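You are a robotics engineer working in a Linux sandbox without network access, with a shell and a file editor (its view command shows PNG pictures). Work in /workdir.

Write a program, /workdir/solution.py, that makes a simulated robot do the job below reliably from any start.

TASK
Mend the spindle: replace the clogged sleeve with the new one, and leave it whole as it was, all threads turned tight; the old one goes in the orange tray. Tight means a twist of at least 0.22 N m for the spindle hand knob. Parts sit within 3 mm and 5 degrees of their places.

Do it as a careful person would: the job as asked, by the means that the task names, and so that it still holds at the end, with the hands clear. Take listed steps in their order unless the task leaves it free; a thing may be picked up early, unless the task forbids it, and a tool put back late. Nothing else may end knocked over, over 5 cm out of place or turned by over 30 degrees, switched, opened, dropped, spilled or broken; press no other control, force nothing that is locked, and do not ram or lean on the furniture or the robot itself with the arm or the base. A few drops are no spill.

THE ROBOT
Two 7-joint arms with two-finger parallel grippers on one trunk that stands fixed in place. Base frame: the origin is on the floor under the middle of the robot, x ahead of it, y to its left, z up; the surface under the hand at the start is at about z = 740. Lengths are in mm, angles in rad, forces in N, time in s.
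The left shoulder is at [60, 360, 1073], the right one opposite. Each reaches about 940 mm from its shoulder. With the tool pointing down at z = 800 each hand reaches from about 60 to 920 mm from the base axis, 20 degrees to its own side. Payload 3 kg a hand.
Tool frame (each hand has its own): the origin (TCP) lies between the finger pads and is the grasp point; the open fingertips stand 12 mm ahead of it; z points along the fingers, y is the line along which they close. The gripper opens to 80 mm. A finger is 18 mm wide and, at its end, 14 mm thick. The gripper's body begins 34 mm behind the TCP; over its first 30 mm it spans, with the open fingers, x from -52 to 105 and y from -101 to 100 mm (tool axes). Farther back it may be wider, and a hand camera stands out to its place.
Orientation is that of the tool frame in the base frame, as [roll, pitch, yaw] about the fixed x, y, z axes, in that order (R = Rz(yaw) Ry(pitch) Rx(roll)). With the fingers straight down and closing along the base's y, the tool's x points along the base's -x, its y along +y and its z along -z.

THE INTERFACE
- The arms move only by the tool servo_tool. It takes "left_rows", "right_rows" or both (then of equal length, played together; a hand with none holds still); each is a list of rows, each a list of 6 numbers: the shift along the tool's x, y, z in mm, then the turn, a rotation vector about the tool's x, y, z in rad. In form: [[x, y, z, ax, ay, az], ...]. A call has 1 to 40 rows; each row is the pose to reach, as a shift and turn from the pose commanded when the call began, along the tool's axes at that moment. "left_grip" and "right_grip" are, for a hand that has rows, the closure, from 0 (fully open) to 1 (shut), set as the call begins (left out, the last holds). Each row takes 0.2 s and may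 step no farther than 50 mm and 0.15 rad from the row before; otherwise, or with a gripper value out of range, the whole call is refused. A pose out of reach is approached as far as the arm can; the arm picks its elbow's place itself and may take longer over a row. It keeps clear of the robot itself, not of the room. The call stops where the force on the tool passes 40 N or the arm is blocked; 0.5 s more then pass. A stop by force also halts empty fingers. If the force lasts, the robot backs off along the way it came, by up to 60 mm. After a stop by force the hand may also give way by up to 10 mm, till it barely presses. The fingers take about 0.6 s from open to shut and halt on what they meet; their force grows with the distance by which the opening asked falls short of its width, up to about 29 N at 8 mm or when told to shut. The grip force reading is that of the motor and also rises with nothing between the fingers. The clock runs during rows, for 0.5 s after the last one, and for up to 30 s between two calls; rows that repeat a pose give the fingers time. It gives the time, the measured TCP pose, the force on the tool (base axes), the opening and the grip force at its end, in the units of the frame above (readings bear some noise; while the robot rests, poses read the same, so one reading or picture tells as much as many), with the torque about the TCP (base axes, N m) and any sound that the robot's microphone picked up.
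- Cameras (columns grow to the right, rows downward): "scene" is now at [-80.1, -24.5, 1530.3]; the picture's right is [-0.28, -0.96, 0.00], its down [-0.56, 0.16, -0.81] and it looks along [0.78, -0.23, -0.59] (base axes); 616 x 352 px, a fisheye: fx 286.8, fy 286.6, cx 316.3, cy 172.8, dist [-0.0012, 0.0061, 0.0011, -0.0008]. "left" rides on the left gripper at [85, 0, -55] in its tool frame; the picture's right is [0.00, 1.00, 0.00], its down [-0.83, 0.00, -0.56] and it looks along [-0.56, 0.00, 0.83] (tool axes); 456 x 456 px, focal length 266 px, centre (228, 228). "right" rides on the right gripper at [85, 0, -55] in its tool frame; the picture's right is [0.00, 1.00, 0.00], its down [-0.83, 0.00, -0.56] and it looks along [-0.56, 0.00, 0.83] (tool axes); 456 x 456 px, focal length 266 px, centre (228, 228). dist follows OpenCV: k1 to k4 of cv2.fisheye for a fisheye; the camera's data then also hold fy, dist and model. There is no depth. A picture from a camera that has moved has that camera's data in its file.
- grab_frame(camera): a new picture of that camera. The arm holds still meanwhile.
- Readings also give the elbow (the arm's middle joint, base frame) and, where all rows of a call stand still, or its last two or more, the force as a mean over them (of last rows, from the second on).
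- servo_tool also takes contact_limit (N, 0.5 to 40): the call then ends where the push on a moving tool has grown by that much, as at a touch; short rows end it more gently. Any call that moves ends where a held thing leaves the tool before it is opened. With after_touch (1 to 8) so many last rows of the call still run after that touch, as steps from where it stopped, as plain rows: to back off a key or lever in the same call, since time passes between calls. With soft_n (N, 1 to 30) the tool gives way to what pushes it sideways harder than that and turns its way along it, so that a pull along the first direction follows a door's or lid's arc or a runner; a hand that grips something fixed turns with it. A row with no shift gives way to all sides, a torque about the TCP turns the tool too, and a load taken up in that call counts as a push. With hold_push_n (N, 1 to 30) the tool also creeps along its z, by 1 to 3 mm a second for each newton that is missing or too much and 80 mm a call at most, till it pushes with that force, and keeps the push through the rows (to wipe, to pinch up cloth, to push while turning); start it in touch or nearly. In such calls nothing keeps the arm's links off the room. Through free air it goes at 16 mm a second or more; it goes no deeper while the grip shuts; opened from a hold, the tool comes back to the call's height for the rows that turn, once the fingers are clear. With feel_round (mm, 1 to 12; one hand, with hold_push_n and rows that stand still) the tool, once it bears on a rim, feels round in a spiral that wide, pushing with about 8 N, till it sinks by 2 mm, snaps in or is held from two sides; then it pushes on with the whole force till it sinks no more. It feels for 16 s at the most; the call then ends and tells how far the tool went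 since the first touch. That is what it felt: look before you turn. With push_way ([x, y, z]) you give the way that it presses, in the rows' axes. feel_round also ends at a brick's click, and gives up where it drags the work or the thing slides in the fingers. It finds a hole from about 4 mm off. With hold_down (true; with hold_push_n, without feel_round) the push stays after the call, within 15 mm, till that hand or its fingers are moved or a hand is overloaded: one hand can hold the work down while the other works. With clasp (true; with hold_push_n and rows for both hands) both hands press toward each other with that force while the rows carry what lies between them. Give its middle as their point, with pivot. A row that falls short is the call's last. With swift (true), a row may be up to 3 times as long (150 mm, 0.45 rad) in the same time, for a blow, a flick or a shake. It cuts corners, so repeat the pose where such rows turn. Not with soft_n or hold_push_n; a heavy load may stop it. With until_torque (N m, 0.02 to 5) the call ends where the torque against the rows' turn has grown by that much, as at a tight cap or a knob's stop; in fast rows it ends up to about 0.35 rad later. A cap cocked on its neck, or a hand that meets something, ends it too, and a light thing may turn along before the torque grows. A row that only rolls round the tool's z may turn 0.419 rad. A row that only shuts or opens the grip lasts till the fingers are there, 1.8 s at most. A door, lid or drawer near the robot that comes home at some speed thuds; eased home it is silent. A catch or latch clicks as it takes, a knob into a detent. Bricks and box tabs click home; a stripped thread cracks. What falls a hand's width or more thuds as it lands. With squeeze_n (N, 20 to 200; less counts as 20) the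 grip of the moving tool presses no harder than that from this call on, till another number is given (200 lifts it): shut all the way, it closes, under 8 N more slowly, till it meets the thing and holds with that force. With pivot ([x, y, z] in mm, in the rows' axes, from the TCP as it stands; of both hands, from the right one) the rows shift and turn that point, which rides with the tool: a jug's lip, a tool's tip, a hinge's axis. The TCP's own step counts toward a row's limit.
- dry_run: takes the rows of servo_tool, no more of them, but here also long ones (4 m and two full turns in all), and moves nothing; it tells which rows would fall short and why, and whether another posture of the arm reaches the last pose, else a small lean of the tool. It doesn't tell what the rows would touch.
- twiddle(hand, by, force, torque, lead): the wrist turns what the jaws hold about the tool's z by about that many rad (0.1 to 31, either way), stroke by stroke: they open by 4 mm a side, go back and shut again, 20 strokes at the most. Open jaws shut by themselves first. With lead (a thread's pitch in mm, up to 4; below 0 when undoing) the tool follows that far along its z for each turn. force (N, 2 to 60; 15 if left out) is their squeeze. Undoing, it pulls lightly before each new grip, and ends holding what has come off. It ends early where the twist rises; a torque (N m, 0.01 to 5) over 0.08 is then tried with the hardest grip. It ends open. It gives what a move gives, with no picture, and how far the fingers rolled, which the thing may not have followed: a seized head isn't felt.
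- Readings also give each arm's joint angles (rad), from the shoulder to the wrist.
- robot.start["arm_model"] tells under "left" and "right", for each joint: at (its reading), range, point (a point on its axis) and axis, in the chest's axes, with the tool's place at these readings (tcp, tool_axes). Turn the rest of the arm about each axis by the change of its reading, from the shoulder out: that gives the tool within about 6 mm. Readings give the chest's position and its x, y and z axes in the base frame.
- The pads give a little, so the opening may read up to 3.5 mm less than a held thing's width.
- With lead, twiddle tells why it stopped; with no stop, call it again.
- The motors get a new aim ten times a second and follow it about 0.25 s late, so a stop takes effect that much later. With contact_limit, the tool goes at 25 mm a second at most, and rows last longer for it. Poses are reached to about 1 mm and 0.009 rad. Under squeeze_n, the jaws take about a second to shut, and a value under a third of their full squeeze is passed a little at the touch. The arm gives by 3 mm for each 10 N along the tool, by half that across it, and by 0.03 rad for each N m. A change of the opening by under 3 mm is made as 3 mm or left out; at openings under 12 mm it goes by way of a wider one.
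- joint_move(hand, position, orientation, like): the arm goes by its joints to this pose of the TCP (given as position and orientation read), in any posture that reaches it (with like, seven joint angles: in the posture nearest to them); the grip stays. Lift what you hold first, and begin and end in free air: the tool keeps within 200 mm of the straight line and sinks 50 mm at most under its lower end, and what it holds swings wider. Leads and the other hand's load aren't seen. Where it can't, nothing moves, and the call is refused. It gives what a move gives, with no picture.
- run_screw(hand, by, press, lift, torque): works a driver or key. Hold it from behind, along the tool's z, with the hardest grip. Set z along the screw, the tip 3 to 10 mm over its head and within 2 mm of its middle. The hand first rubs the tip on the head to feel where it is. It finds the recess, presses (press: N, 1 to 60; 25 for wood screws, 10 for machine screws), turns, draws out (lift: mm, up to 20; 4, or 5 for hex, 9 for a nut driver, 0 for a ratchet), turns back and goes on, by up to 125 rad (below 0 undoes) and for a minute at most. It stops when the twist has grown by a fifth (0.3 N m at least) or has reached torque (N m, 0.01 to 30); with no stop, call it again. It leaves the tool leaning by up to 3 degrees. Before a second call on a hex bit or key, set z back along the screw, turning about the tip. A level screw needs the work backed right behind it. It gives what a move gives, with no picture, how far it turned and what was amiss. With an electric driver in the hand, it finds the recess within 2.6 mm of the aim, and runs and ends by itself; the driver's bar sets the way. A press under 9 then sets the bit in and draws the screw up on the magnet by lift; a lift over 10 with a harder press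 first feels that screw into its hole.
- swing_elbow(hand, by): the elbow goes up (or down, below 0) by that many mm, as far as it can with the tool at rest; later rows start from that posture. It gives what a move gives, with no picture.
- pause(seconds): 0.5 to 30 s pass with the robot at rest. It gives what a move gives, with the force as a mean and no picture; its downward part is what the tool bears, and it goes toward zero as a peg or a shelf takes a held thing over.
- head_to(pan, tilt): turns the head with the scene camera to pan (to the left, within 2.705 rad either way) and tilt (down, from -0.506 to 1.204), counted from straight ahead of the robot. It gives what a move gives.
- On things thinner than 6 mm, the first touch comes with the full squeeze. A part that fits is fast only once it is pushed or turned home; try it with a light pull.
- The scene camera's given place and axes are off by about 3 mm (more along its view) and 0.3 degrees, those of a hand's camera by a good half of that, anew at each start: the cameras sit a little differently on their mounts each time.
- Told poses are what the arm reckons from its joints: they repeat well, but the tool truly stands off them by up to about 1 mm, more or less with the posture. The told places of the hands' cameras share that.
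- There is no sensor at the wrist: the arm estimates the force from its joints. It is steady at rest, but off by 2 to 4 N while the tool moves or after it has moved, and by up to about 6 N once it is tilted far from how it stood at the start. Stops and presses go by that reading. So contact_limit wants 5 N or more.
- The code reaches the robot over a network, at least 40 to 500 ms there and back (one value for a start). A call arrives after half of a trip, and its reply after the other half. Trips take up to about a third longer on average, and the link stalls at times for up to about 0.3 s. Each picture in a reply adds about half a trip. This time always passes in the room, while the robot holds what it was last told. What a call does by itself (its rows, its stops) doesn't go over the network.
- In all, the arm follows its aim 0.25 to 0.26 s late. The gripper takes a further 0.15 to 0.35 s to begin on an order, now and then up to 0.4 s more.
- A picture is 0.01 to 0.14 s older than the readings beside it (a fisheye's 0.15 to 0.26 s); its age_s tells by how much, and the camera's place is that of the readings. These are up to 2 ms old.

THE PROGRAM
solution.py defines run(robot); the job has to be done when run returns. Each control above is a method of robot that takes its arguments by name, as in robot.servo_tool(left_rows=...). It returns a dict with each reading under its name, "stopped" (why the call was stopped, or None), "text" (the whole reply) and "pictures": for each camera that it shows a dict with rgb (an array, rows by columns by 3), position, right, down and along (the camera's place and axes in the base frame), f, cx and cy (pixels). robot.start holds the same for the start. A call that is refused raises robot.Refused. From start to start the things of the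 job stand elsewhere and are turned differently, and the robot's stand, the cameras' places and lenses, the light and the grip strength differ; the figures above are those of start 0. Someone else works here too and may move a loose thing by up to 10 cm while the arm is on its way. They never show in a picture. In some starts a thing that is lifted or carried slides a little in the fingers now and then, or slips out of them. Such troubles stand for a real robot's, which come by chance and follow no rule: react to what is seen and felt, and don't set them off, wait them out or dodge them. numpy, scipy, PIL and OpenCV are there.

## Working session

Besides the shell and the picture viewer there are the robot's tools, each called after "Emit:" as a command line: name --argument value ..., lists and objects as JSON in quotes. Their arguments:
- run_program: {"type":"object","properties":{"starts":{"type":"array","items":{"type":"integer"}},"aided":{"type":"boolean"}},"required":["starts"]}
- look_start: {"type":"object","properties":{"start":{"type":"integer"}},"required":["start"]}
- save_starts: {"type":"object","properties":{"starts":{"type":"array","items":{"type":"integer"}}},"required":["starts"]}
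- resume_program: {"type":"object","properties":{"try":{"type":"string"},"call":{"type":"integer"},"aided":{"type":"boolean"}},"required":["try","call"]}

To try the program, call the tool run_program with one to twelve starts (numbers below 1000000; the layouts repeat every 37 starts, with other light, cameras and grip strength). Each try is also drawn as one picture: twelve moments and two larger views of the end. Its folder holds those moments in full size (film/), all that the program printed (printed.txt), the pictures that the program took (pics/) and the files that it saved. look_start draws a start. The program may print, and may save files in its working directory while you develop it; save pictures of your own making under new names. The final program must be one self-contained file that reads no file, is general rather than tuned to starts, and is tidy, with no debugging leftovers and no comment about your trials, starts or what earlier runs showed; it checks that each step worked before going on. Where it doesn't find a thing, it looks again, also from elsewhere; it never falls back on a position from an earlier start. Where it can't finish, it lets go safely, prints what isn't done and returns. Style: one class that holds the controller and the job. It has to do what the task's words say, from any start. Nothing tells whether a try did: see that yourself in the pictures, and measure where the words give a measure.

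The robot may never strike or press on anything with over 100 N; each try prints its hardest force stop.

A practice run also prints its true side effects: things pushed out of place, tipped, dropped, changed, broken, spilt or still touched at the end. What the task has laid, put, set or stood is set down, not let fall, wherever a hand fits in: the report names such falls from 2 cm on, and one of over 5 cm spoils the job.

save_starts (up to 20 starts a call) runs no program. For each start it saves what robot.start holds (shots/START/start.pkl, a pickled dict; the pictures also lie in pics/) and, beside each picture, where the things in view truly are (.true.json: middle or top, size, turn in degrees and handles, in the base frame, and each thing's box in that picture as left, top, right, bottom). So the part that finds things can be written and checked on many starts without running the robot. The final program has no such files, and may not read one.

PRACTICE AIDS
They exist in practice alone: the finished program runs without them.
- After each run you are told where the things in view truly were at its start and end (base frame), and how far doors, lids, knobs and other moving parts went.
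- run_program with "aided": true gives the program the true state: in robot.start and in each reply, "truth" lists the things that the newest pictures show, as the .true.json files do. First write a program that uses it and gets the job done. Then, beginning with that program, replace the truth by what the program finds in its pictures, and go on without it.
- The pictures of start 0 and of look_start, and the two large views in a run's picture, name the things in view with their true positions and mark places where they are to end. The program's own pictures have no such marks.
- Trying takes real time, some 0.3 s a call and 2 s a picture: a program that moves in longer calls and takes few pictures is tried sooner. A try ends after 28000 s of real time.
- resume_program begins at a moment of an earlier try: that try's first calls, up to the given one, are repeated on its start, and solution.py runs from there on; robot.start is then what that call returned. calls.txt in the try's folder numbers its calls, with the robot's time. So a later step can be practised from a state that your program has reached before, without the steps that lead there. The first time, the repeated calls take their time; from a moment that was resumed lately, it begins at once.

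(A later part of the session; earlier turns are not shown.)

Emit:
run_program --starts '[1,28,26,10,13,27]' --aided true

```text
start 1: the program ran to its end; ended at 64 s after 47 calls; force stops 0; side effects: none; picture: runs/014_start1/film.png
truly, at the start (base frame, mm): sanding spindle stand middle [801.0, -53.0, 800.0], turned 87.0 degrees; new sleeve middle [680.0, -293.0, 775.0], turned 20.0 degrees; top flange middle [801.0, -53.0, 827.0], turned 87.0 degrees; brass spacing collar middle [801.0, -53.0, 842.0], turned 87.0 degrees; spindle hand knob middle [801.0, -53.0, 863.0], turned 87.0 degrees; clogged sleeve middle [801.0, -53.0, 791.0], turned 87.0 degrees; scrap tray top [817.0, 285.0, 744.0], turned 80.0 degrees; spindle leaflet middle [540.0, 26.0, 873.0], turned 91.0 degrees; sleeve board middle [748.0, -268.0, 745.0], turned 94.0 degrees; blue cloth middle [427.0, 408.0, 759.0], its own corners [[473.0, 361.0, 741.0], [516.0, 432.0, 759.0], [334.0, 451.0, 741.0], [337.0, 307.0, 741.0]], 27% lying open; orange tray middle [817.0, 285.0, 757.0], turned 80.0 degrees
truly, at the end (base frame, mm): sanding spindle stand middle [801.0, -53.0, 800.0], turned 87.0 degrees; new sleeve middle [680.0, -293.0, 775.0], turned 20.0 degrees; top flange middle [801.0, -53.0, 827.0], turned 87.0 degrees; spindle hand knob middle [801.0, -53.0, 863.0], turned 87.0 degrees; clogged sleeve middle [801.0, -53.0, 791.0], turned 87.0 degrees; scrap tray top [817.0, 285.0, 744.0], turned 80.0 degrees; blue cloth middle [427.0, 408.0, 759.0], its own corners [[473.0, 361.0, 741.0], [516.0, 432.0, 759.0], [334.0, 451.0, 741.0], [337.0, 307.0, 741.0]], 27% lying open
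26.4
move [801. -53. 892.] r [800.6, -53.7, 893.3] tilt [-0.002  0.001] yaw 3.573  F [-0.6, 0.2, 0.9] T [-0.1, -0.15, 0.09] w 80.0 0.0 t 27.8
[0.182, 1.211, 0.557, 0.682, -0.534, 1.342, -3.042] [367.0, -258.8, 1119.1]
roll -3.14 r [801.6, -54.1, 892.9] tilt [0.003 0.001] yaw 0.430  F [-2.2, 0.1, 0.6] T [-0.04, -0.31, 0.09] w 80.0 0.1 t 30.2
move [801. -53. 871.] r [800.6, -52.0, 871.0] tilt [0.003 0.002] yaw 0.435  F [-2.6, 1.5, -0.1] T [-0.22, -0.44, 0.1] w 80.0 0.0 t 31.4
move [801. -53. 871.] r [801.1, -53.6, 870.7] tilt [0.003 0.002] yaw 0.435  F [-1.9, 2.6, -0.1] T [-0.37, -0.33, 0.09] w 80.0 0.0 t 32.4
move [801. -53. 871.] r [801.1, -52.5, 871.0] tilt [0.003 0.002] yaw 0.435  F [-1.3, 1.5, -0.3] T [-0.23, -0.27, 0.12] w 80.0 0.1 t 33.4
[0.279, 1.199, 0.284, 0.693, -0.272, 1.274, 0.031] [364.0, -248.8, 1114.0]
move [801. -53. 930.] r [800.6, -53.4, 931.1] tilt [ 0.004 -0.   ] yaw 0.435  F [-1.1, -0.1, 0.4] T [0.02, -0.21, 0.06] w 80.0 0.0 t 34.7
move [ 771.  -53. 1080.] r [770.0, -52.6, 1078.8] tilt [0.    0.005] yaw -0.004  F [-0.3, 0.9, 0.7] T [-0.11, -0.2, 0.17] w 80.0 0.1 t 36.5
move [ 400. -540. 1120.] r [401.0, -539.6, 1121.7] tilt [-0.002  0.   ] yaw -0.004  F [-0.8, 2.9, 0.4] T [-0.37, -0.17, 0.21] w 80.0 0.1 t 40.8
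move [ 680. -293. 1080.] r [679.3, -291.5, 1080.0] tilt [-0.006 -0.005] yaw 0.004  F [-2.8, 0.3, 1.5] T [-0.04, -0.37, 0.05] w 80.0 0.1 t 43.7
move [ 680. -293.  900.] r [679.6, -292.9, 899.6] tilt [0.004 0.   ] yaw 0.004  F [-2.6, 0.5, -1.0] T [-0.1, -0.39, 0.04] w 80.0 0.0 t 45.7
roll 1.57 r [679.8, -292.1, 900.0] tilt [-0.     0.004] yaw 1.577  F [-1.6, 1.4, 0.8] T [-0.13, -0.16, 0.09] w 80.0 0.1 t 47.2
move [ 680. -293. 1080.] r [678.9, -294.1, 1080.3] tilt [0.002 0.002] yaw 1.568  F [0.5, 1.1, -0.1] T [-0.13, -0.25, 0.04] w 80.0 0.0 t 49.2
move [ 400. -540. 1120.] r [400.5, -540.4, 1119.9] tilt [-0.002 -0.   ] yaw 0.002  F [-1.0, 1.8, 0.2] T [-0.2, -0.15, 0.11] w 80.0 0.1 t 52.4
move [ 817.  285. 1080.] l [817.2, 286.1, 1081.4] tilt [0.002 0.002] yaw 0.002  F [0.0, -2.5, -0.4] T [0.24, 0.07, 0.01] w 80.0 0.2 t 56.0
move [817. 285. 900.] l [817.5, 284.7, 899.4] tilt [ 0.002 -0.004] yaw 0.002  F [1.2, -1.6, -1.0] T [0.21, 0.31, -0.06] w 80.0 0.1 t 58.1
move [ 817.  285. 1080.] l [817.6, 285.4, 1080.0] tilt [ 0.002 -0.004] yaw 0.002  F [0.0, -1.0, 0.0] T [0.04, 0.2, 0.08] w 80.0 0.0 t 60.2
move [ 400.  540. 1120.] l [399.8, 541.0, 1119.4] tilt [-0.004  0.002] yaw -0.001  F [1.5, -0.7, 0.9] T [0.07, 0.11, 0.08] w 80.0 0.1 t 63.6

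start 28: the program ran to its end; ended at 63 s after 47 calls; force stops 0; side effects: none; picture: runs/014_start28/film.png
truly, at the start (base frame, mm): sanding spindle stand middle [791.0, 30.0, 800.0], turned 103.0 degrees; new sleeve middle [680.0, -148.0, 775.0], turned -169.0 degrees; top flange middle [791.0, 30.0, 827.0], turned 103.0 degrees; brass spacing collar middle [791.0, 30.0, 842.0], turned 103.0 degrees; spindle hand knob middle [791.0, 30.0, 863.0], turned 103.0 degrees; clogged sleeve middle [791.0, 30.0, 791.0], turned 103.0 degrees; scrap tray top [762.0, 410.0, 744.0], turned 79.0 degrees; spindle leaflet middle [538.0, 172.0, 873.0], turned 94.0 degrees; sleeve board middle [748.0, -133.0, 745.0], turned 93.0 degrees
truly, at the end (base frame, mm): sanding spindle stand middle [791.0, 30.0, 800.0], turned 103.0 degrees; new sleeve middle [680.0, -148.0, 775.0], turned -169.0 degrees; top flange middle [791.0, 30.0, 827.0], turned 103.0 degrees; spindle hand knob middle [791.0, 30.0, 863.0], turned 103.0 degrees; clogged sleeve middle [791.0, 30.0, 791.0], turned 103.0 degrees; scrap tray top [762.0, 410.0, 744.0], turned 79.0 degrees; blue cloth middle [427.0, 558.0, 759.0], its own corners [[473.0, 511.0, 741.0], [516.0, 582.0, 759.0], [334.0, 601.0, 741.0], [337.0, 457.0, 741.0]], 27% lying open
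9.9 0.0 t 26.6
move [791.  30. 892.] l [790.6, 29.7, 892.5] tilt [-0.002 -0.001] yaw 1.186  F [-1.0, -0.2, 0.6] T [-0.09, -0.06, 0.03] w 79.9 0.1 t 27.8
[0.386, 1.148, 0.093, 0.707, -0.087, 1.286, 1.634] [355.1, 232.0, 1127.9]
roll -3.14 l [790.8, 29.8, 893.2] tilt [-0.003  0.003] yaw -1.959  F [1.9, -0.1, -1.4] T [-0.02, 0.09, 0.18] w 79.9 0.0 t 30.1
move [791.  30. 871.] l [791.3, 30.0, 869.9] tilt [-0.002  0.005] yaw -1.951  F [1.1, 2.1, 1.3] T [-0.31, 0.01, 0.14] w 79.9 0.1 t 31.1
move [791.  30. 871.] l [791.4, 30.0, 871.2] tilt [-0.002  0.005] yaw -1.951  F [0.7, 0.9, 1.2] T [-0.17, -0.1, 0.09] w 79.9 0.2 t 32.1
move [791.  30. 871.] l [790.8, 29.9, 871.3] tilt [-0.003  0.003] yaw -1.951  F [0.9, 1.6, 1.3] T [-0.21, 0.0, 0.11] w 79.9 0.0 t 33.0
[0.26, 1.213, 0.415, 0.695, -0.401, 1.29, -1.419] [363.2, 245.0, 1113.0]
move [791.  30. 930.] l [790.8, 30.4, 930.0] tilt [-0.003  0.003] yaw -1.950  F [0.3, 0.3, -1.1] T [-0.04, -0.07, 0.05] w 79.9 0.0 t 34.3
move [ 761.   30. 1080.] l [760.2, 30.0, 1079.9] tilt [ 0.002 -0.005] yaw -0.008  F [1.6, 0.5, 0.1] T [-0.03, 0.06, -0.08] w 79.9 0.0 t 37.8
move [ 400.  540. 1120.] l [398.0, 538.3, 1119.4] tilt [-0.002 -0.   ] yaw 0.002  F [0.9, -0.8, 0.8] T [0.09, 0.05, 0.2] w 79.9 0.1 t 42.1
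move [ 680. -148. 1080.] r [679.2, -147.9, 1079.4] tilt [-0.     0.002] yaw 0.006  F [-0.1, -0.1, 2.0] T [0.25, 0.23, -0.19] w 79.9 0.0 t 45.6
move [ 680. -148.  900.] r [680.3, -148.2, 899.4] tilt [-0.002 -0.004] yaw -0.006  F [0.1, 0.3, 0.5] T [0.15, 0.13, 0.13] w 79.9 0.1 t 47.4
roll 1.57 r [680.0, -148.5, 899.8] tilt [-0.002 -0.004] yaw 1.571  F [-0.3, 1.4, 0.9] T [0.16, 0.14, -0.15] w 79.9 0.1 t 48.9
move [ 680. -148. 1080.] r [680.2, -148.0, 1080.2] tilt [-0.    -0.004] yaw 1.564  F [-1.1, 2.1, 0.2] T [-0.19, 0.06, -0.09] w 79.9 0.0 t 50.7
move [ 400. -540. 1120.] r [401.1, -540.5, 1120.7] tilt [-0.002  0.005] yaw 0.002  F [1.2, 0.9, 0.8] T [0.03, 0.08, -0.09] w 79.9 0.1 t 54.1
move [ 762.  410. 1080.] l [762.6, 410.5, 1079.3] tilt [0.001 0.   ] yaw 0.001  F [-0.3, -0.7, -0.5] T [-0.03, -0.02, -0.03] w 79.9 0.1 t 57.0
move [762. 410. 900.] l [760.8, 409.3, 899.9] tilt [0.001 0.   ] yaw 0.002  F [1.1, 0.0, 0.0] T [-0.12, 0.18, 0.03] w 79.9 0.0 t 58.8
move [ 762.  410. 1080.] l [762.2, 411.3, 1080.2] tilt [0.001 0.   ] yaw 0.002  F [1.1, -0.3, 2.3] T [0.16, 0.01, 0.04] w 79.9 0.1 t 60.7
move [ 400.  540. 1120.] l [400.5, 540.6, 1121.2] tilt [-0.002  0.002] yaw 0.001  F [1.1, 0.4, 0.3] T [-0.08, 0.01, 0.15] w 79.9 0.1 t 63.4

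start 26: the program ran to its end; ended at 72 s after 47 calls; force stops 0; side effects: none; picture: runs/014_start26/film.png
truly, at the start (base frame, mm): sanding spindle stand middle [812.0, 119.0, 800.0], turned 136.0 degrees; new sleeve middle [729.0, -174.0, 773.0], turned 77.0 degrees; top flange middle [812.0, 119.0, 827.0], turned 136.0 degrees; brass spacing collar middle [812.0, 119.0, 842.0], turned 136.0 degrees; spindle hand knob middle [812.0, 119.0, 863.0], turned 136.0 degrees; clogged sleeve middle [812.0, 119.0, 791.0], turned 136.0 degrees; scrap tray top [820.0, 364.0, 744.0], turned 91.0 degrees; spindle leaflet middle [515.0, 105.0, 873.0], turned 95.0 degrees; blue cloth middle [477.0, 458.0, 759.0], its own corners [[523.0, 411.0, 741.0], [566.0, 482.0, 759.0], [384.0, 501.0, 741.0], [387.0, 357.0, 741.0]], 27% lying open; orange tray middle [820.0, 364.0, 757.0], turned 91.0 degrees
truly, at the end (base frame, mm): sanding spindle stand middle [812.0, 119.0, 800.0], turned 136.0 degrees; new sleeve middle [729.0, -174.0, 773.0], turned 77.0 degrees; top flange middle [812.0, 119.0, 827.0], turned 136.0 degrees; spindle hand knob middle [812.0, 119.0, 863.0], turned 136.0 degrees; clogged sleeve middle [812.0, 119.0, 791.0], turned 136.0 degrees; scrap tray top [820.0, 364.0, 744.0], turned 91.0 degrees; blue cloth middle [477.0, 458.0, 759.0], its own corners [[523.0, 411.0, 741.0], [566.0, 482.0, 759.0], [384.0, 501.0, 741.0], [387.0, 357.0, 741.0]], 27% lying open
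79.9 0.1 t 30.7
move [812. 119. 892.] l [811.9, 119.6, 891.5] tilt [-0.002 -0.001] yaw 1.302  F [-0.3, -1.9, -1.1] T [0.17, 0.0, 0.02] w 79.9 0.1 t 32.4
[0.239, 1.038, 0.133, 0.913, -0.12, 1.196, 1.655] [361.9, 275.0, 1163.0]
roll -3.14 l [812.1, 119.8, 891.1] tilt [-0.005 -0.002] yaw -1.845  F [-0.6, -1.8, 0.7] T [0.26, 0.0, 0.0] w 79.9 0.0 t 35.0
move [812. 119. 871.] l [812.2, 118.8, 872.1] tilt [-0.001 -0.003] yaw -1.838  F [0.5, -0.9, 0.4] T [0.22, 0.08, -0.01] w 79.9 0.0 t 37.1
move [812. 119. 871.] l [811.9, 118.8, 870.9] tilt [-0.001 -0.003] yaw -1.838  F [0.0, -0.8, 0.6] T [0.22, 0.01, -0.03] w 79.9 0.0 t 38.2
move [812. 119. 871.] l [811.9, 118.8, 871.0] tilt [-0.001 -0.003] yaw -1.838  F [0.0, -0.7, 0.6] T [0.21, 0.02, -0.04] w 79.9 0.1 t 39.2
[0.042, 1.134, 0.545, 0.899, -0.525, 1.218, -1.349] [373.8, 304.2, 1143.0]
move [812. 119. 930.] l [812.4, 118.9, 930.4] tilt [-0.001 -0.003] yaw -1.838  F [-1.0, -1.8, 0.7] T [0.25, -0.09, -0.02] w 79.9 0.0 t 40.7
move [ 782.  119. 1080.] l [781.9, 119.1, 1080.3] tilt [-0.003 -0.   ] yaw 0.006  F [-1.5, -0.7, 1.4] T [0.01, -0.15, -0.05] w 79.9 0.0 t 44.4
move [ 400.  540. 1120.] l [401.3, 541.2, 1121.4] tilt [0.001 0.   ] yaw 0.002  F [-0.2, -1.1, 1.0] T [0.16, 0.0, 0.0] w 79.9 0.1 t 48.3
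move [ 729. -174. 1080.] r [727.6, -172.9, 1078.3] tilt [-0.     0.002] yaw 0.002  F [1.2, 0.8, 0.0] T [0.14, 0.07, 0.09] w 79.9 0.1 t 51.7
move [ 729. -174.  900.] r [729.5, -174.5, 900.4] tilt [0.002 0.   ] yaw 0.002  F [0.9, 1.4, -1.7] T [0.0, 0.15, 0.08] w 79.9 0.1 t 53.8
roll 1.57 r [729.1, -174.1, 900.7] tilt [-0.005 -0.004] yaw 1.575  F [2.7, 0.5, 1.7] T [0.05, 0.37, 0.12] w 79.9 0.1 t 55.5
move [ 729. -174. 1080.] r [729.9, -175.1, 1079.7] tilt [-0.002  0.002] yaw 1.573  F [2.0, 2.0, -2.1] T [-0.06, 0.36, -0.14] w 79.9 0.0 t 57.6
move [ 400. -540. 1120.] r [399.8, -539.8, 1119.2] tilt [-0.002 -0.005] yaw -0.004  F [1.4, 2.0, -0.2] T [-0.1, 0.21, -0.02] w 79.9 0.1 t 61.2
move [ 820.  364. 1080.] l [820.7, 365.5, 1078.1] tilt [0. 0.] yaw 0.002  F [-1.2, 0.2, 0.3] T [-0.08, -0.11, -0.17] w 79.9 0.1 t 64.5
move [820. 364. 900.] l [819.7, 364.6, 900.5] tilt [0.002 0.003] yaw 0.004  F [0.3, -0.6, 0.8] T [0.03, 0.03, -0.08] w 79.9 0.0 t 66.6
move [ 820.  364. 1080.] l [819.8, 363.7, 1080.3] tilt [0.002 0.002] yaw 0.004  F [-2.1, 0.0, 0.5] T [0.0, -0.28, -0.18] w 79.9 0.1 t 68.9
move [ 400.  540. 1120.] l [399.9, 540.8, 1120.2] tilt [-0.001  0.   ] yaw -0.005  F [-0.8, -1.7, -0.1] T [0.19, -0.12, 0.02] w 79.9 0.1 t 72.4

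start 10: the program ran to its end; ended at 66 s after 47 calls; force stops 0; side effects: none; picture: runs/014_start10/film.png
truly, at the start (base frame, mm): sanding spindle stand middle [465.0, -10.0, 800.0], turned -131.0 degrees; new sleeve middle [673.0, 268.0, 774.0], turned 37.0 degrees; top flange middle [465.0, -10.0, 827.0], turned -131.0 degrees; brass spacing collar middle [465.0, -10.0, 842.0], turned -131.0 degrees; spindle hand knob middle [465.0, -10.0, 863.0], turned -131.0 degrees; clogged sleeve middle [465.0, -10.0, 791.0], turned -131.0 degrees; scrap tray top [557.0, -356.0, 744.0], turned -120.0 degrees; sleeve board middle [606.0, 224.0, 745.0], turned -92.0 degrees; orange tray middle [557.0, -356.0, 757.0], turned -120.0 degrees; spindle leaflet middle [865.0, 26.0, 873.0], turned -78.0 degrees
truly, at the end (base frame, mm): sanding spindle stand middle [465.0, -10.0, 800.0], turned -131.0 degrees; new sleeve middle [673.0, 268.0, 774.0], turned 37.0 degrees; top flange middle [465.0, -10.0, 827.0], turned -131.0 degrees; spindle hand knob middle [465.0, -10.0, 863.0], turned -131.0 degrees; clogged sleeve middle [465.0, -10.0, 791.0], turned -131.0 degrees; scrap tray top [557.0, -356.0, 744.0], turned -120.0 degrees; orange tray middle [557.0, -356.0, 757.0], turned -120.0 degrees
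 t 28.0
move [465. -10. 892.] r [465.0, -9.9, 891.8] tilt [-0.001  0.003] yaw 3.892  F [-1.0, -0.7, 0.6] T [0.02, -0.06, 0.07] w 79.9 0.1 t 29.6
[-0.489, 0.672, 1.223, 2.211, -0.859, 0.881, -2.604] [290.1, -394.1, 1302.8]
roll -3.14 r [465.5, -9.9, 891.3] tilt [0.002 0.006] yaw 0.744  F [-0.9, -0.5, -0.5] T [0.07, -0.03, 0.08] w 79.9 0.0 t 32.2
move [465. -10. 871.] r [464.9, -10.2, 870.6] tilt [0.001 0.007] yaw 0.754  F [0.1, 0.1, 0.3] T [0.02, 0.01, 0.05] w 79.9 0.1 t 33.6
move [465. -10. 871.] r [464.7, -10.0, 872.0] tilt [0.002 0.006] yaw 0.754  F [-0.6, 0.2, -0.1] T [0.09, -0.08, 0.03] w 79.9 0.0 t 34.7
move [465. -10. 871.] r [464.4, -10.0, 870.9] tilt [0.002 0.006] yaw 0.754  F [-1.1, -0.4, 0.1] T [0.13, -0.09, 0.05] w 79.9 0.0 t 35.8
[-0.003, 0.374, 0.698, 2.26, -0.401, 0.632, 0.237] [234.0, -307.0, 1344.0]
move [465. -10. 930.] r [465.4, -9.8, 930.0] tilt [0.002 0.006] yaw 0.754  F [-1.2, 0.2, -0.7] T [0.02, -0.21, 0.09] w 79.9 0.1 t 37.4
move [ 435.  -10. 1080.] r [434.9, -9.3, 1079.9] tilt [-0.001  0.   ] yaw -0.006  F [-1.2, -0.5, -1.1] T [0.05, -0.1, 0.06] w 79.9 0.0 t 39.5
move [ 400. -540. 1120.] r [402.2, -540.1, 1121.5] tilt [-0.004 -0.002] yaw -0.002  F [-1.6, 0.7, -0.8] T [-0.04, -0.18, 0.03] w 79.9 0.0 t 43.3
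move [ 673.  268. 1080.] l [673.3, 270.7, 1078.5] tilt [ 0.002 -0.002] yaw 0.004  F [0.7, -1.9, 0.0] T [0.37, 0.07, 0.27] w 79.9 0.1 t 47.0
move [673. 268. 900.] l [673.4, 266.9, 900.3] tilt [0.002 0.003] yaw -0.004  F [0.7, 0.6, -0.6] T [-0.2, -0.01, 0.44] w 79.9 0.2 t 49.9
roll -1.57 l [673.5, 266.6, 900.1] tilt [0.002 0.008] yaw -1.575  F [3.2, 1.5, -1.4] T [0.09, 0.29, 0.3] w 79.9 0.0 t 51.7
move [ 673.  268. 1080.] l [671.6, 268.3, 1080.6] tilt [0.002 0.006] yaw -1.570  F [0.9, 2.1, 0.3] T [0.03, -0.04, 0.08] w 79.9 0.0 t 53.9
move [ 400.  540. 1120.] l [400.5, 540.6, 1118.5] tilt [-0.002  0.002] yaw -0.002  F [0.9, 1.3, -2.8] T [0.06, 0.19, 0.17] w 79.9 0.0 t 57.1
move [ 557. -356. 1080.] r [556.2, -355.5, 1079.6] tilt [0.002 0.003] yaw 0.006  F [-1.4, 0.0, 0.4] T [0.02, -0.22, 0.16] w 79.9 0.0 t 59.4
move [ 557. -356.  900.] r [557.2, -356.3, 900.2] tilt [ 0.002 -0.002] yaw -0.003  F [-1.7, 0.3, 0.5] T [0.09, -0.22, 0.03] w 79.9 0.1 t 61.6
move [ 557. -356. 1080.] r [557.0, -355.8, 1080.7] tilt [ 0.002 -0.003] yaw -0.004  F [-1.1, -0.1, -0.7] T [-0.08, -0.13, 0.02] w 79.9 0.0 t 63.8
move [ 400. -540. 1120.] r [399.9, -540.0, 1120.5] tilt [-0.004 -0.   ] yaw 0.000  F [-0.8, -1.1, 0.3] T [0.12, -0.03, -0.02] w 79.9 0.1 t 66.1

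start 13: the program ran to its end; ended at 63 s after 47 calls; force stops 0; side effects: none; picture: runs/014_start13/film.png
truly, at the start (base frame, mm): sanding spindle stand middle [646.0, -19.0, 800.0], turned 95.0 degrees; new sleeve middle [647.0, -259.0, 778.0], turned 1.0 degrees; top flange middle [646.0, -19.0, 827.0], turned 95.0 degrees; brass spacing collar middle [646.0, -19.0, 842.0], turned 95.0 degrees; spindle hand knob middle [646.0, -19.0, 863.0], turned 95.0 degrees; clogged sleeve middle [646.0, -19.0, 791.0], turned 95.0 degrees; scrap tray top [718.0, 268.0, 744.0], turned 106.0 degrees; spindle leaflet middle [439.0, -47.0, 873.0], turned 94.0 degrees; sleeve board middle [700.0, -240.0, 745.0], turned 90.0 degrees; blue cloth middle [377.0, 458.0, 759.0], its own corners [[423.0, 411.0, 741.0], [466.0, 482.0, 759.0], [284.0, 501.0, 741.0], [287.0, 357.0, 741.0]], 27% lying open; orange tray middle [718.0, 268.0, 757.0], turned 106.0 degrees
truly, at the end (base frame, mm): sanding spindle stand middle [646.0, -19.0, 800.0], turned 95.0 degrees; new sleeve middle [647.0, -259.0, 778.0], turned 1.0 degrees; top flange middle [646.0, -19.0, 827.0], turned 95.0 degrees; spindle hand knob middle [646.0, -19.0, 863.0], turned 95.0 degrees; clogged sleeve middle [646.0, -19.0, 791.0], turned 95.0 degrees; scrap tray top [718.0, 268.0, 744.0], turned 106.0 degrees; blue cloth middle [377.0, 458.0, 759.0], its own corners [[423.0, 411.0, 741.0], [466.0, 482.0, 759.0], [284.0, 501.0, 741.0], [287.0, 357.0, 741.0]], 27% lying open
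move [646. -19. 892.] r [645.3, -18.8, 891.7] tilt [ 0.001 -0.004] yaw 3.702  F [0.7, 0.1, 0.0] T [-0.04, 0.0, -0.17] w 80.0 0.0 t 27.8
[-0.288, 0.951, 1.049, 1.635, -0.909, 1.11, -2.684] [349.9, -371.1, 1223.2]
roll -3.14 r [645.7, -18.9, 892.5] tilt [ 0.006 -0.002] yaw 0.556  F [0.3, 0.2, 0.9] T [0.13, -0.11, -0.07] w 80.0 0.1 t 30.2
move [646. -19. 871.] r [645.7, -18.6, 870.3] tilt [ 0.005 -0.001] yaw 0.562  F [1.3, 0.1, -1.4] T [-0.05, 0.04, 0.06] w 80.0 0.1 t 31.4
move [646. -19. 871.] r [645.7, -18.7, 870.5] tilt [ 0.005 -0.001] yaw 0.562  F [1.3, 0.1, -1.3] T [-0.06, 0.05, 0.07] w 80.0 0.1 t 32.5
move [646. -19. 871.] r [646.1, -19.8, 871.8] tilt [ 0.005 -0.001] yaw 0.562  F [1.0, 0.5, -1.9] T [0.01, 0.04, -0.05] w 80.0 0.0 t 33.5
[0.049, 0.716, 0.557, 1.679, -0.463, 0.878, 0.234] [317.9, -304.1, 1264.9]
move [646. -19. 930.] r [646.1, -19.0, 930.0] tilt [ 0.005 -0.001] yaw 0.562  F [1.8, 0.2, -1.9] T [0.05, 0.13, -0.13] w 80.0 0.0 t 34.9
move [ 616.  -19. 1080.] r [616.1, -18.7, 1079.7] tilt [0.002 0.002] yaw 0.006  F [-0.8, -1.1, 1.1] T [0.15, 0.06, -0.18] w 80.0 0.0 t 36.8
move [ 400. -540. 1120.] r [397.4, -538.6, 1121.1] tilt [-0.002 -0.002] yaw -0.002  F [1.3, -0.8, 0.5] T [0.07, 0.09, -0.15] w 80.0 0.0 t 40.6
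move [ 647. -259. 1080.] r [647.8, -259.5, 1079.7] tilt [-0.005  0.   ] yaw -0.001  F [0.9, -1.1, -0.5] T [0.14, 0.02, -0.19] w 80.0 0.0 t 43.4
move [ 647. -259.  900.] r [647.3, -258.2, 899.9] tilt [0.004 0.002] yaw -0.001  F [1.9, -1.4, -2.2] T [0.19, 0.28, 0.1] w 80.0 0.1 t 45.5
roll 1.57 r [647.5, -258.4, 900.3] tilt [ 0.    -0.001] yaw 1.573  F [0.1, -0.6, -1.1] T [0.24, 0.03, -0.08] w 80.0 0.1 t 47.1
move [ 647. -259. 1080.] r [646.6, -259.2, 1080.0] tilt [-0.    -0.001] yaw 1.570  F [1.4, -1.7, 0.4] T [0.13, 0.1, -0.18] w 80.0 0.1 t 49.1
move [ 400. -540. 1120.] r [399.7, -540.5, 1118.8] tilt [0.008 0.003] yaw -0.002  F [-0.2, -0.6, -1.2] T [0.04, 0.06, -0.01] w 80.0 0.0 t 52.4
move [ 718.  268. 1080.] l [718.2, 268.0, 1079.3] tilt [-0.002 -0.002] yaw 0.004  F [1.0, -0.6, -0.8] T [-0.01, 0.16, 0.21] w 80.0 0.1 t 55.5
move [718. 268. 900.] l [716.7, 268.6, 900.2] tilt [-0.001  0.003] yaw -0.006  F [-0.2, 0.5, -0.4] T [-0.03, 0.07, 0.11] w 80.0 0.0 t 57.6
move [ 718.  268. 1080.] l [717.7, 267.5, 1080.2] tilt [-0.001  0.003] yaw -0.006  F [-1.1, -0.7, 0.4] T [0.03, -0.1, -0.08] w 80.0 0.1 t 59.6
move [ 400.  540. 1120.] l [400.1, 539.2, 1120.1] tilt [0.002 0.   ] yaw 0.000  F [1.1, 0.0, -0.5] T [0.04, 0.14, 0.14] w 80.0 0.1 t 62.6

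start 27: the program ran to its end; ended at 68 s after 47 calls; force stops 0; side effects: none; picture: runs/014_start27/film.png
truly, at the start (base frame, mm): sanding spindle stand middle [605.0, -36.0, 800.0], turned -60.0 degrees; new sleeve middle [722.0, 319.0, 774.0], turned 155.0 degrees; top flange middle [605.0, -36.0, 827.0], turned -60.0 degrees; brass spacing collar middle [605.0, -36.0, 842.0], turned -60.0 degrees; spindle hand knob middle [605.0, -36.0, 863.0], turned -60.0 degrees; clogged sleeve middle [605.0, -36.0, 791.0], turned -60.0 degrees; scrap tray top [572.0, -270.0, 744.0], turned -88.0 degrees; sleeve board middle [650.0, 290.0, 745.0], turned -90.0 degrees; orange tray middle [572.0, -270.0, 757.0], turned -88.0 degrees; spindle leaflet middle [886.0, 94.0, 873.0], turned -91.0 degrees
truly, at the end (base frame, mm): sanding spindle stand middle [605.0, -36.0, 800.0], turned -60.0 degrees; new sleeve middle [722.0, 319.0, 774.0], turned 155.0 degrees; top flange middle [605.0, -36.0, 827.0], turned -60.0 degrees; spindle hand knob middle [605.0, -36.0, 863.0], turned -60.0 degrees; clogged sleeve middle [605.0, -36.0, 791.0], turned -60.0 degrees; scrap tray top [572.0, -270.0, 744.0], turned -88.0 degrees
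0.01, 0.04] w 80.0 0.0 t 28.6
move [605. -36. 892.] r [604.7, -36.1, 891.6] tilt [-0.001 -0.001] yaw 3.714  F [0.1, -0.9, 0.6] T [0.12, 0.03, 0.02] w 80.0 0.0 t 30.3
[-0.38, 0.843, 1.066, 1.834, -0.874, 1.023, -2.66] [329.9, -390.0, 1254.1]
roll -3.14 r [604.7, -36.5, 891.6] tilt [-0.001  0.002] yaw 0.574  F [0.5, 0.0, 0.7] T [-0.17, 0.09, 0.06] w 80.0 0.0 t 33.1
move [605. -36. 871.] r [604.9, -35.8, 871.3] tilt [-0.001  0.002] yaw 0.580  F [0.8, -0.5, 0.4] T [-0.05, 0.09, 0.03] w 80.0 0.0 t 34.6
move [605. -36. 871.] r [604.9, -35.8, 871.4] tilt [0. 0.] yaw 0.580  F [0.7, -0.5, 0.3] T [-0.06, 0.08, 0.03] w 80.0 0.0 t 35.8
move [605. -36. 871.] r [604.8, -36.1, 870.3] tilt [0. 0.] yaw 0.580  F [1.3, -0.9, 0.7] T [-0.04, 0.12, 0.06] w 80.0 0.1 t 36.9
[0.026, 0.597, 0.552, 1.876, -0.429, 0.789, 0.229] [294.9, -311.1, 1295.2]
move [605. -36. 930.] r [605.3, -36.4, 930.2] tilt [0. 0.] yaw 0.580  F [0.4, 0.8, 0.7] T [-0.14, 0.04, 0.13] w 80.0 0.0 t 38.6
move [ 575.  -36. 1080.] r [574.3, -35.4, 1080.6] tilt [-0.002 -0.002] yaw -0.004  F [0.9, 0.7, 0.0] T [-0.1, 0.1, 0.02] w 80.0 0.0 t 40.5
move [ 400. -540. 1120.] r [401.0, -540.7, 1118.8] tilt [ 0.002 -0.002] yaw 0.000  F [0.9, 0.3, 0.6] T [-0.06, 0.11, -0.05] w 80.0 0.0 t 44.4
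move [ 722.  319. 1080.] l [722.6, 320.1, 1078.8] tilt [0.002 0.002] yaw -0.001  F [0.5, -1.0, 1.7] T [0.26, -0.16, -0.09] w 80.0 0.1 t 47.3
move [722. 319. 900.] l [722.2, 318.7, 900.4] tilt [ 0.002 -0.   ] yaw -0.001  F [1.2, -0.1, 0.5] T [0.12, 0.01, -0.19] w 80.0 0.1 t 49.6
roll -1.57 l [721.7, 318.9, 900.8] tilt [-0.002  0.002] yaw -1.576  F [0.8, -1.4, 0.1] T [0.3, -0.05, -0.14] w 80.0 0.0 t 51.5
move [ 722.  319. 1080.] l [722.2, 318.8, 1080.1] tilt [-0.002  0.004] yaw -1.568  F [-0.6, -0.3, -1.2] T [0.11, -0.16, -0.08] w 80.0 0.0 t 53.8
move [ 400.  540. 1120.] l [399.4, 539.6, 1118.3] tilt [ 0.002 -0.002] yaw 0.004  F [-0.3, 0.1, 1.5] T [-0.03, -0.2, -0.04] w 80.0 0.1 t 57.1
move [ 572. -270. 1080.] r [571.1, -269.7, 1079.8] tilt [ 0.002 -0.002] yaw 0.000  F [0.2, -1.2, -0.3] T [0.0, 0.09, 0.06] w 80.0 0.0 t 60.0
move [ 572. -270.  900.] r [571.7, -269.8, 899.6] tilt [0.004 0.007] yaw 0.002  F [0.9, -0.9, 1.1] T [0.09, 0.14, -0.07] w 80.0 0.1 t 62.3
move [ 572. -270. 1080.] r [571.6, -270.1, 1080.7] tilt [0.004 0.005] yaw 0.001  F [0.4, 0.7, 1.2] T [-0.16, 0.03, 0.02] w 80.0 0.1 t 64.6
move [ 400. -540. 1120.] r [399.6, -539.8, 1120.4] tilt [-0.004  0.004] yaw 0.000  F [0.9, -0.2, 1.3] T [-0.09, 0.13, -0.03] w 80.0 0.1 t 67.4
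```

```bash
cd /workdir; ls -d runs/* | tail -6; grep -H MOVED runs/*/printed.txt; d=$(ls -d runs/*start1 | tail -1); ls $d; cut -c1-260 $d/printed.txt | head -48
```

```text
runs/014_start1
runs/014_start10
runs/014_start13
runs/014_start26
runs/014_start27
runs/014_start28
calls.txt
film
film.png
log.pkl
pics
printed.txt
solution.py
both l [559.8, 279.8, 1120.0] tilt [-0. -0.] yaw 0.001  F [0.6, 0.1, -0.5] T [0.0, 0.23, 0.0] w 80.0 0.1 t 1.1
both r [559.8, -279.5, 1120.1] tilt [-0.001 -0.002] yaw 0.000  F [-3.0, 1.7, 1.8] T [-0.25, -0.33, 0.05] w 80.0 0.0 t 1.1
both l [680.5, 280.1, 1119.0] tilt [0.006 0.005] yaw -3.146  F [-0.5, -0.3, -1.6] T [-0.11, -0.07, 0.13] w 80.0 0.1 t 6.6
both r [680.5, -280.1, 1120.1] tilt [0.002 0.   ] yaw 3.146  F [-2.8, -0.1, 0.2] T [-0.14, -0.34, 0.14] w 80.0 0.0 t 6.6
both l [398.7, 539.0, 1118.2] tilt [-0.002 -0.005] yaw 0.009  F [2.3, -2.6, -0.5] T [0.23, 0.23, 0.06] w 80.0 0.1 t 12.2
both r [399.0, -538.9, 1120.0] tilt [ 0.002 -0.004] yaw -0.009  F [0.0, 1.7, 0.0] T [-0.15, -0.2, 0.21] w 80.0 0.0 t 12.2
refused row 1 steps farther than a row can; nothing moved
move [ 771.  -53. 1080.] r [771.1, -52.5, 1077.5] tilt [-0.002  0.002] yaw -0.006  F [-2.0, 1.0, 2.0] T [-0.23, -0.34, 0.12] w 80.0 0.1 t 18.1
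right hand would fall short: row 1 (row 1: the arm is stretched; short by 42.0 mm and 0.0 rad; another posture of the arm reaches the last pose)
dict_keys(['stopped', 'text', 'right hand would fall short', 'truth', 'pictures'])
move [801. -53. 935.] r [800.0, -53.4, 935.5] tilt [-0.003 -0.003] yaw 0.399  F [-1.8, 0.8, 1.2] T [-0.13, -0.27, 0.12] w 80.0 0.0 t 19.9
[0.262, 1.143, 0.358, 0.641, -0.333, 1.391, 0.079] [361.0, -249.0, 1133.9]
roll -1.62 r [800.4, -53.4, 935.3] tilt [-0.002  0.001] yaw -1.231  F [-2.5, -0.6, -1.1] T [-0.05, -0.38, 0.17] w 80.0 0.0 t 21.5
roll 1.61 r [800.3, -53.9, 935.1] tilt [0.001 0.001] yaw 0.395  F [-3.9, 2.0, -0.6] T [-0.22, -0.45, 0.07] w 80.0 0.1 t 23.1
roll 1.58 r [800.9, -54.3, 935.3] tilt [-0.001  0.003] yaw 1.976  F [-1.5, 2.0, -0.7] T [-0.21, -0.19, 0.12] w 80.0 0.1 t 24.6
roll 1.60 r [800.4, -53.0, 934.2] tilt [-0.001  0.001] yaw 3.577  F [-1.9, 0.9, -0.1] T [-0.12, -0.23, 0.07] w 80.0 0.1 t 26.4
move [801. -53. 892.] r [800.6, -53.7, 893.3] tilt [-0.002  0.001] yaw 3.573  F [-0.6, 0.2, 0.9] T [-0.1, -0.15, 0.09] w 80.0 0.0 t 27.8
[0.182, 1.211, 0.557, 0.682, -0.534, 1.342, -3.042] [367.0, -258.8, 1119.1]
roll -3.14 r [801.6, -54.1, 892.9] tilt [0.003 0.001] yaw 0.430  F [-2.2, 0.1, 0.6] T [-0.04, -0.31, 0.09] w 80.0 0.1 t 30.2
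move [801. -53. 871.] r [800.6, -52.0, 871.0] tilt [0.003 0.002] yaw 0.435  F [-2.6, 1.5, -0.1] T [-0.22, -0.44, 0.1] w 80.0 0.0 t 31.4
move [801. -53. 871.] r [801.1, -53.6, 870.7] tilt [0.003 0.002] yaw 0.435  F [-1.9, 2.6, -0.1] T [-0.37, -0.33, 0.09] w 80.0 0.0 t 32.4
move [801. -53. 871.] r [801.1, -52.5, 871.0] tilt [0.003 0.002] yaw 0.435  F [-1.3, 1.5, -0.3] T [-0.23, -0.27, 0.12] w 80.0 0.1 t 33.4
[0.279, 1.199, 0.284, 0.693, -0.272, 1.274, 0.031] [364.0, -248.8, 1114.0]
move [801. -53. 930.] r [800.6, -53.4, 931.1] tilt [ 0.004 -0.   ] yaw 0.435  F [-1.1, -0.1, 0.4] T [0.02, -0.21, 0.06] w 80.0 0.0 t 34.7
move [ 771.  -53. 1080.] r [770.0, -52.6, 1078.8] tilt [0.    0.005] yaw -0.004  F [-0.3, 0.9, 0.7] T [-0.11, -0.2, 0.17] w 80.0 0.1 t 36.5
move [ 400. -540. 1120.] r [401.0, -539.6, 1121.7] tilt [-0.002  0.   ] yaw -0.004  F [-0.8, 2.9, 0.4] T [-0.37, -0.17, 0.21] w 80.0 0.1 t 40.8
move [ 680. -293. 1080.] r [679.3, -291.5, 1080.0] tilt [-0.006 -0.005] yaw 0.004  F [-2.8, 0.3, 1.5] T [-0.04, -0.37, 0.05] w 80.0 0.1 t 43.7
move [ 680. -293.  900.] r [679.6, -292.9, 899.6] tilt [0.004 0.   ] yaw 0.004  F [-2.6, 0.5, -1.0] T [-0.1, -0.39, 0.04] w 80.0 0.0 t 45.7
roll 1.57 r [679.8, -292.1, 900.0] tilt [-0.     0.004] yaw 1.577  F [-1.6, 1.4, 0.8] T [-0.13, -0.16, 0.09] w 80.0 0.1 t 47.2
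move [ 680. -293. 1080.] r [678.9, -294.1, 1080.3] tilt [0.002 0.002] yaw 1.568  F [0.5, 1.1, -0.1] T [-0.13, -0.25, 0.04] w 80.0 0.0 t 49.2
move [ 400. -540. 1120.] r [400.5, -540.4, 1119.9] tilt [-0.002 -0.   ] yaw 0.002  F [-1.0, 1.8, 0.2] T [-0.2, -0.15, 0.11] w 80.0 0.1 t 52.4
move [ 817.  285. 1080.] l [817.2, 286.1, 1081.4] tilt [0.002 0.002] yaw 0.002  F [0.0, -2.5, -0.4] T [0.24, 0.07, 0.01] w 80.0 0.2 t 56.0
move [817. 285. 900.] l [817.5, 284.7, 899.4] tilt [ 0.002 -0.004] yaw 0.002  F [1.2, -1.6, -1.0] T [0.21, 0.31, -0.06] w 80.0 0.1 t 58.1
move [ 817.  285. 1080.] l [817.6, 285.4, 1080.0] tilt [ 0.002 -0.004] yaw 0.002  F [0.0, -1.0, 0.0] T [0.04, 0.2, 0.08] w 80.0 0.0 t 60.2
move [ 400.  540. 1120.] l [399.8, 541.0, 1119.4] tilt [-0.004  0.002] yaw -0.001  F [1.5, -0.7, 0.9] T [0.07, 0.11, 0.08] w 80.0 0.1 t 63.6
```

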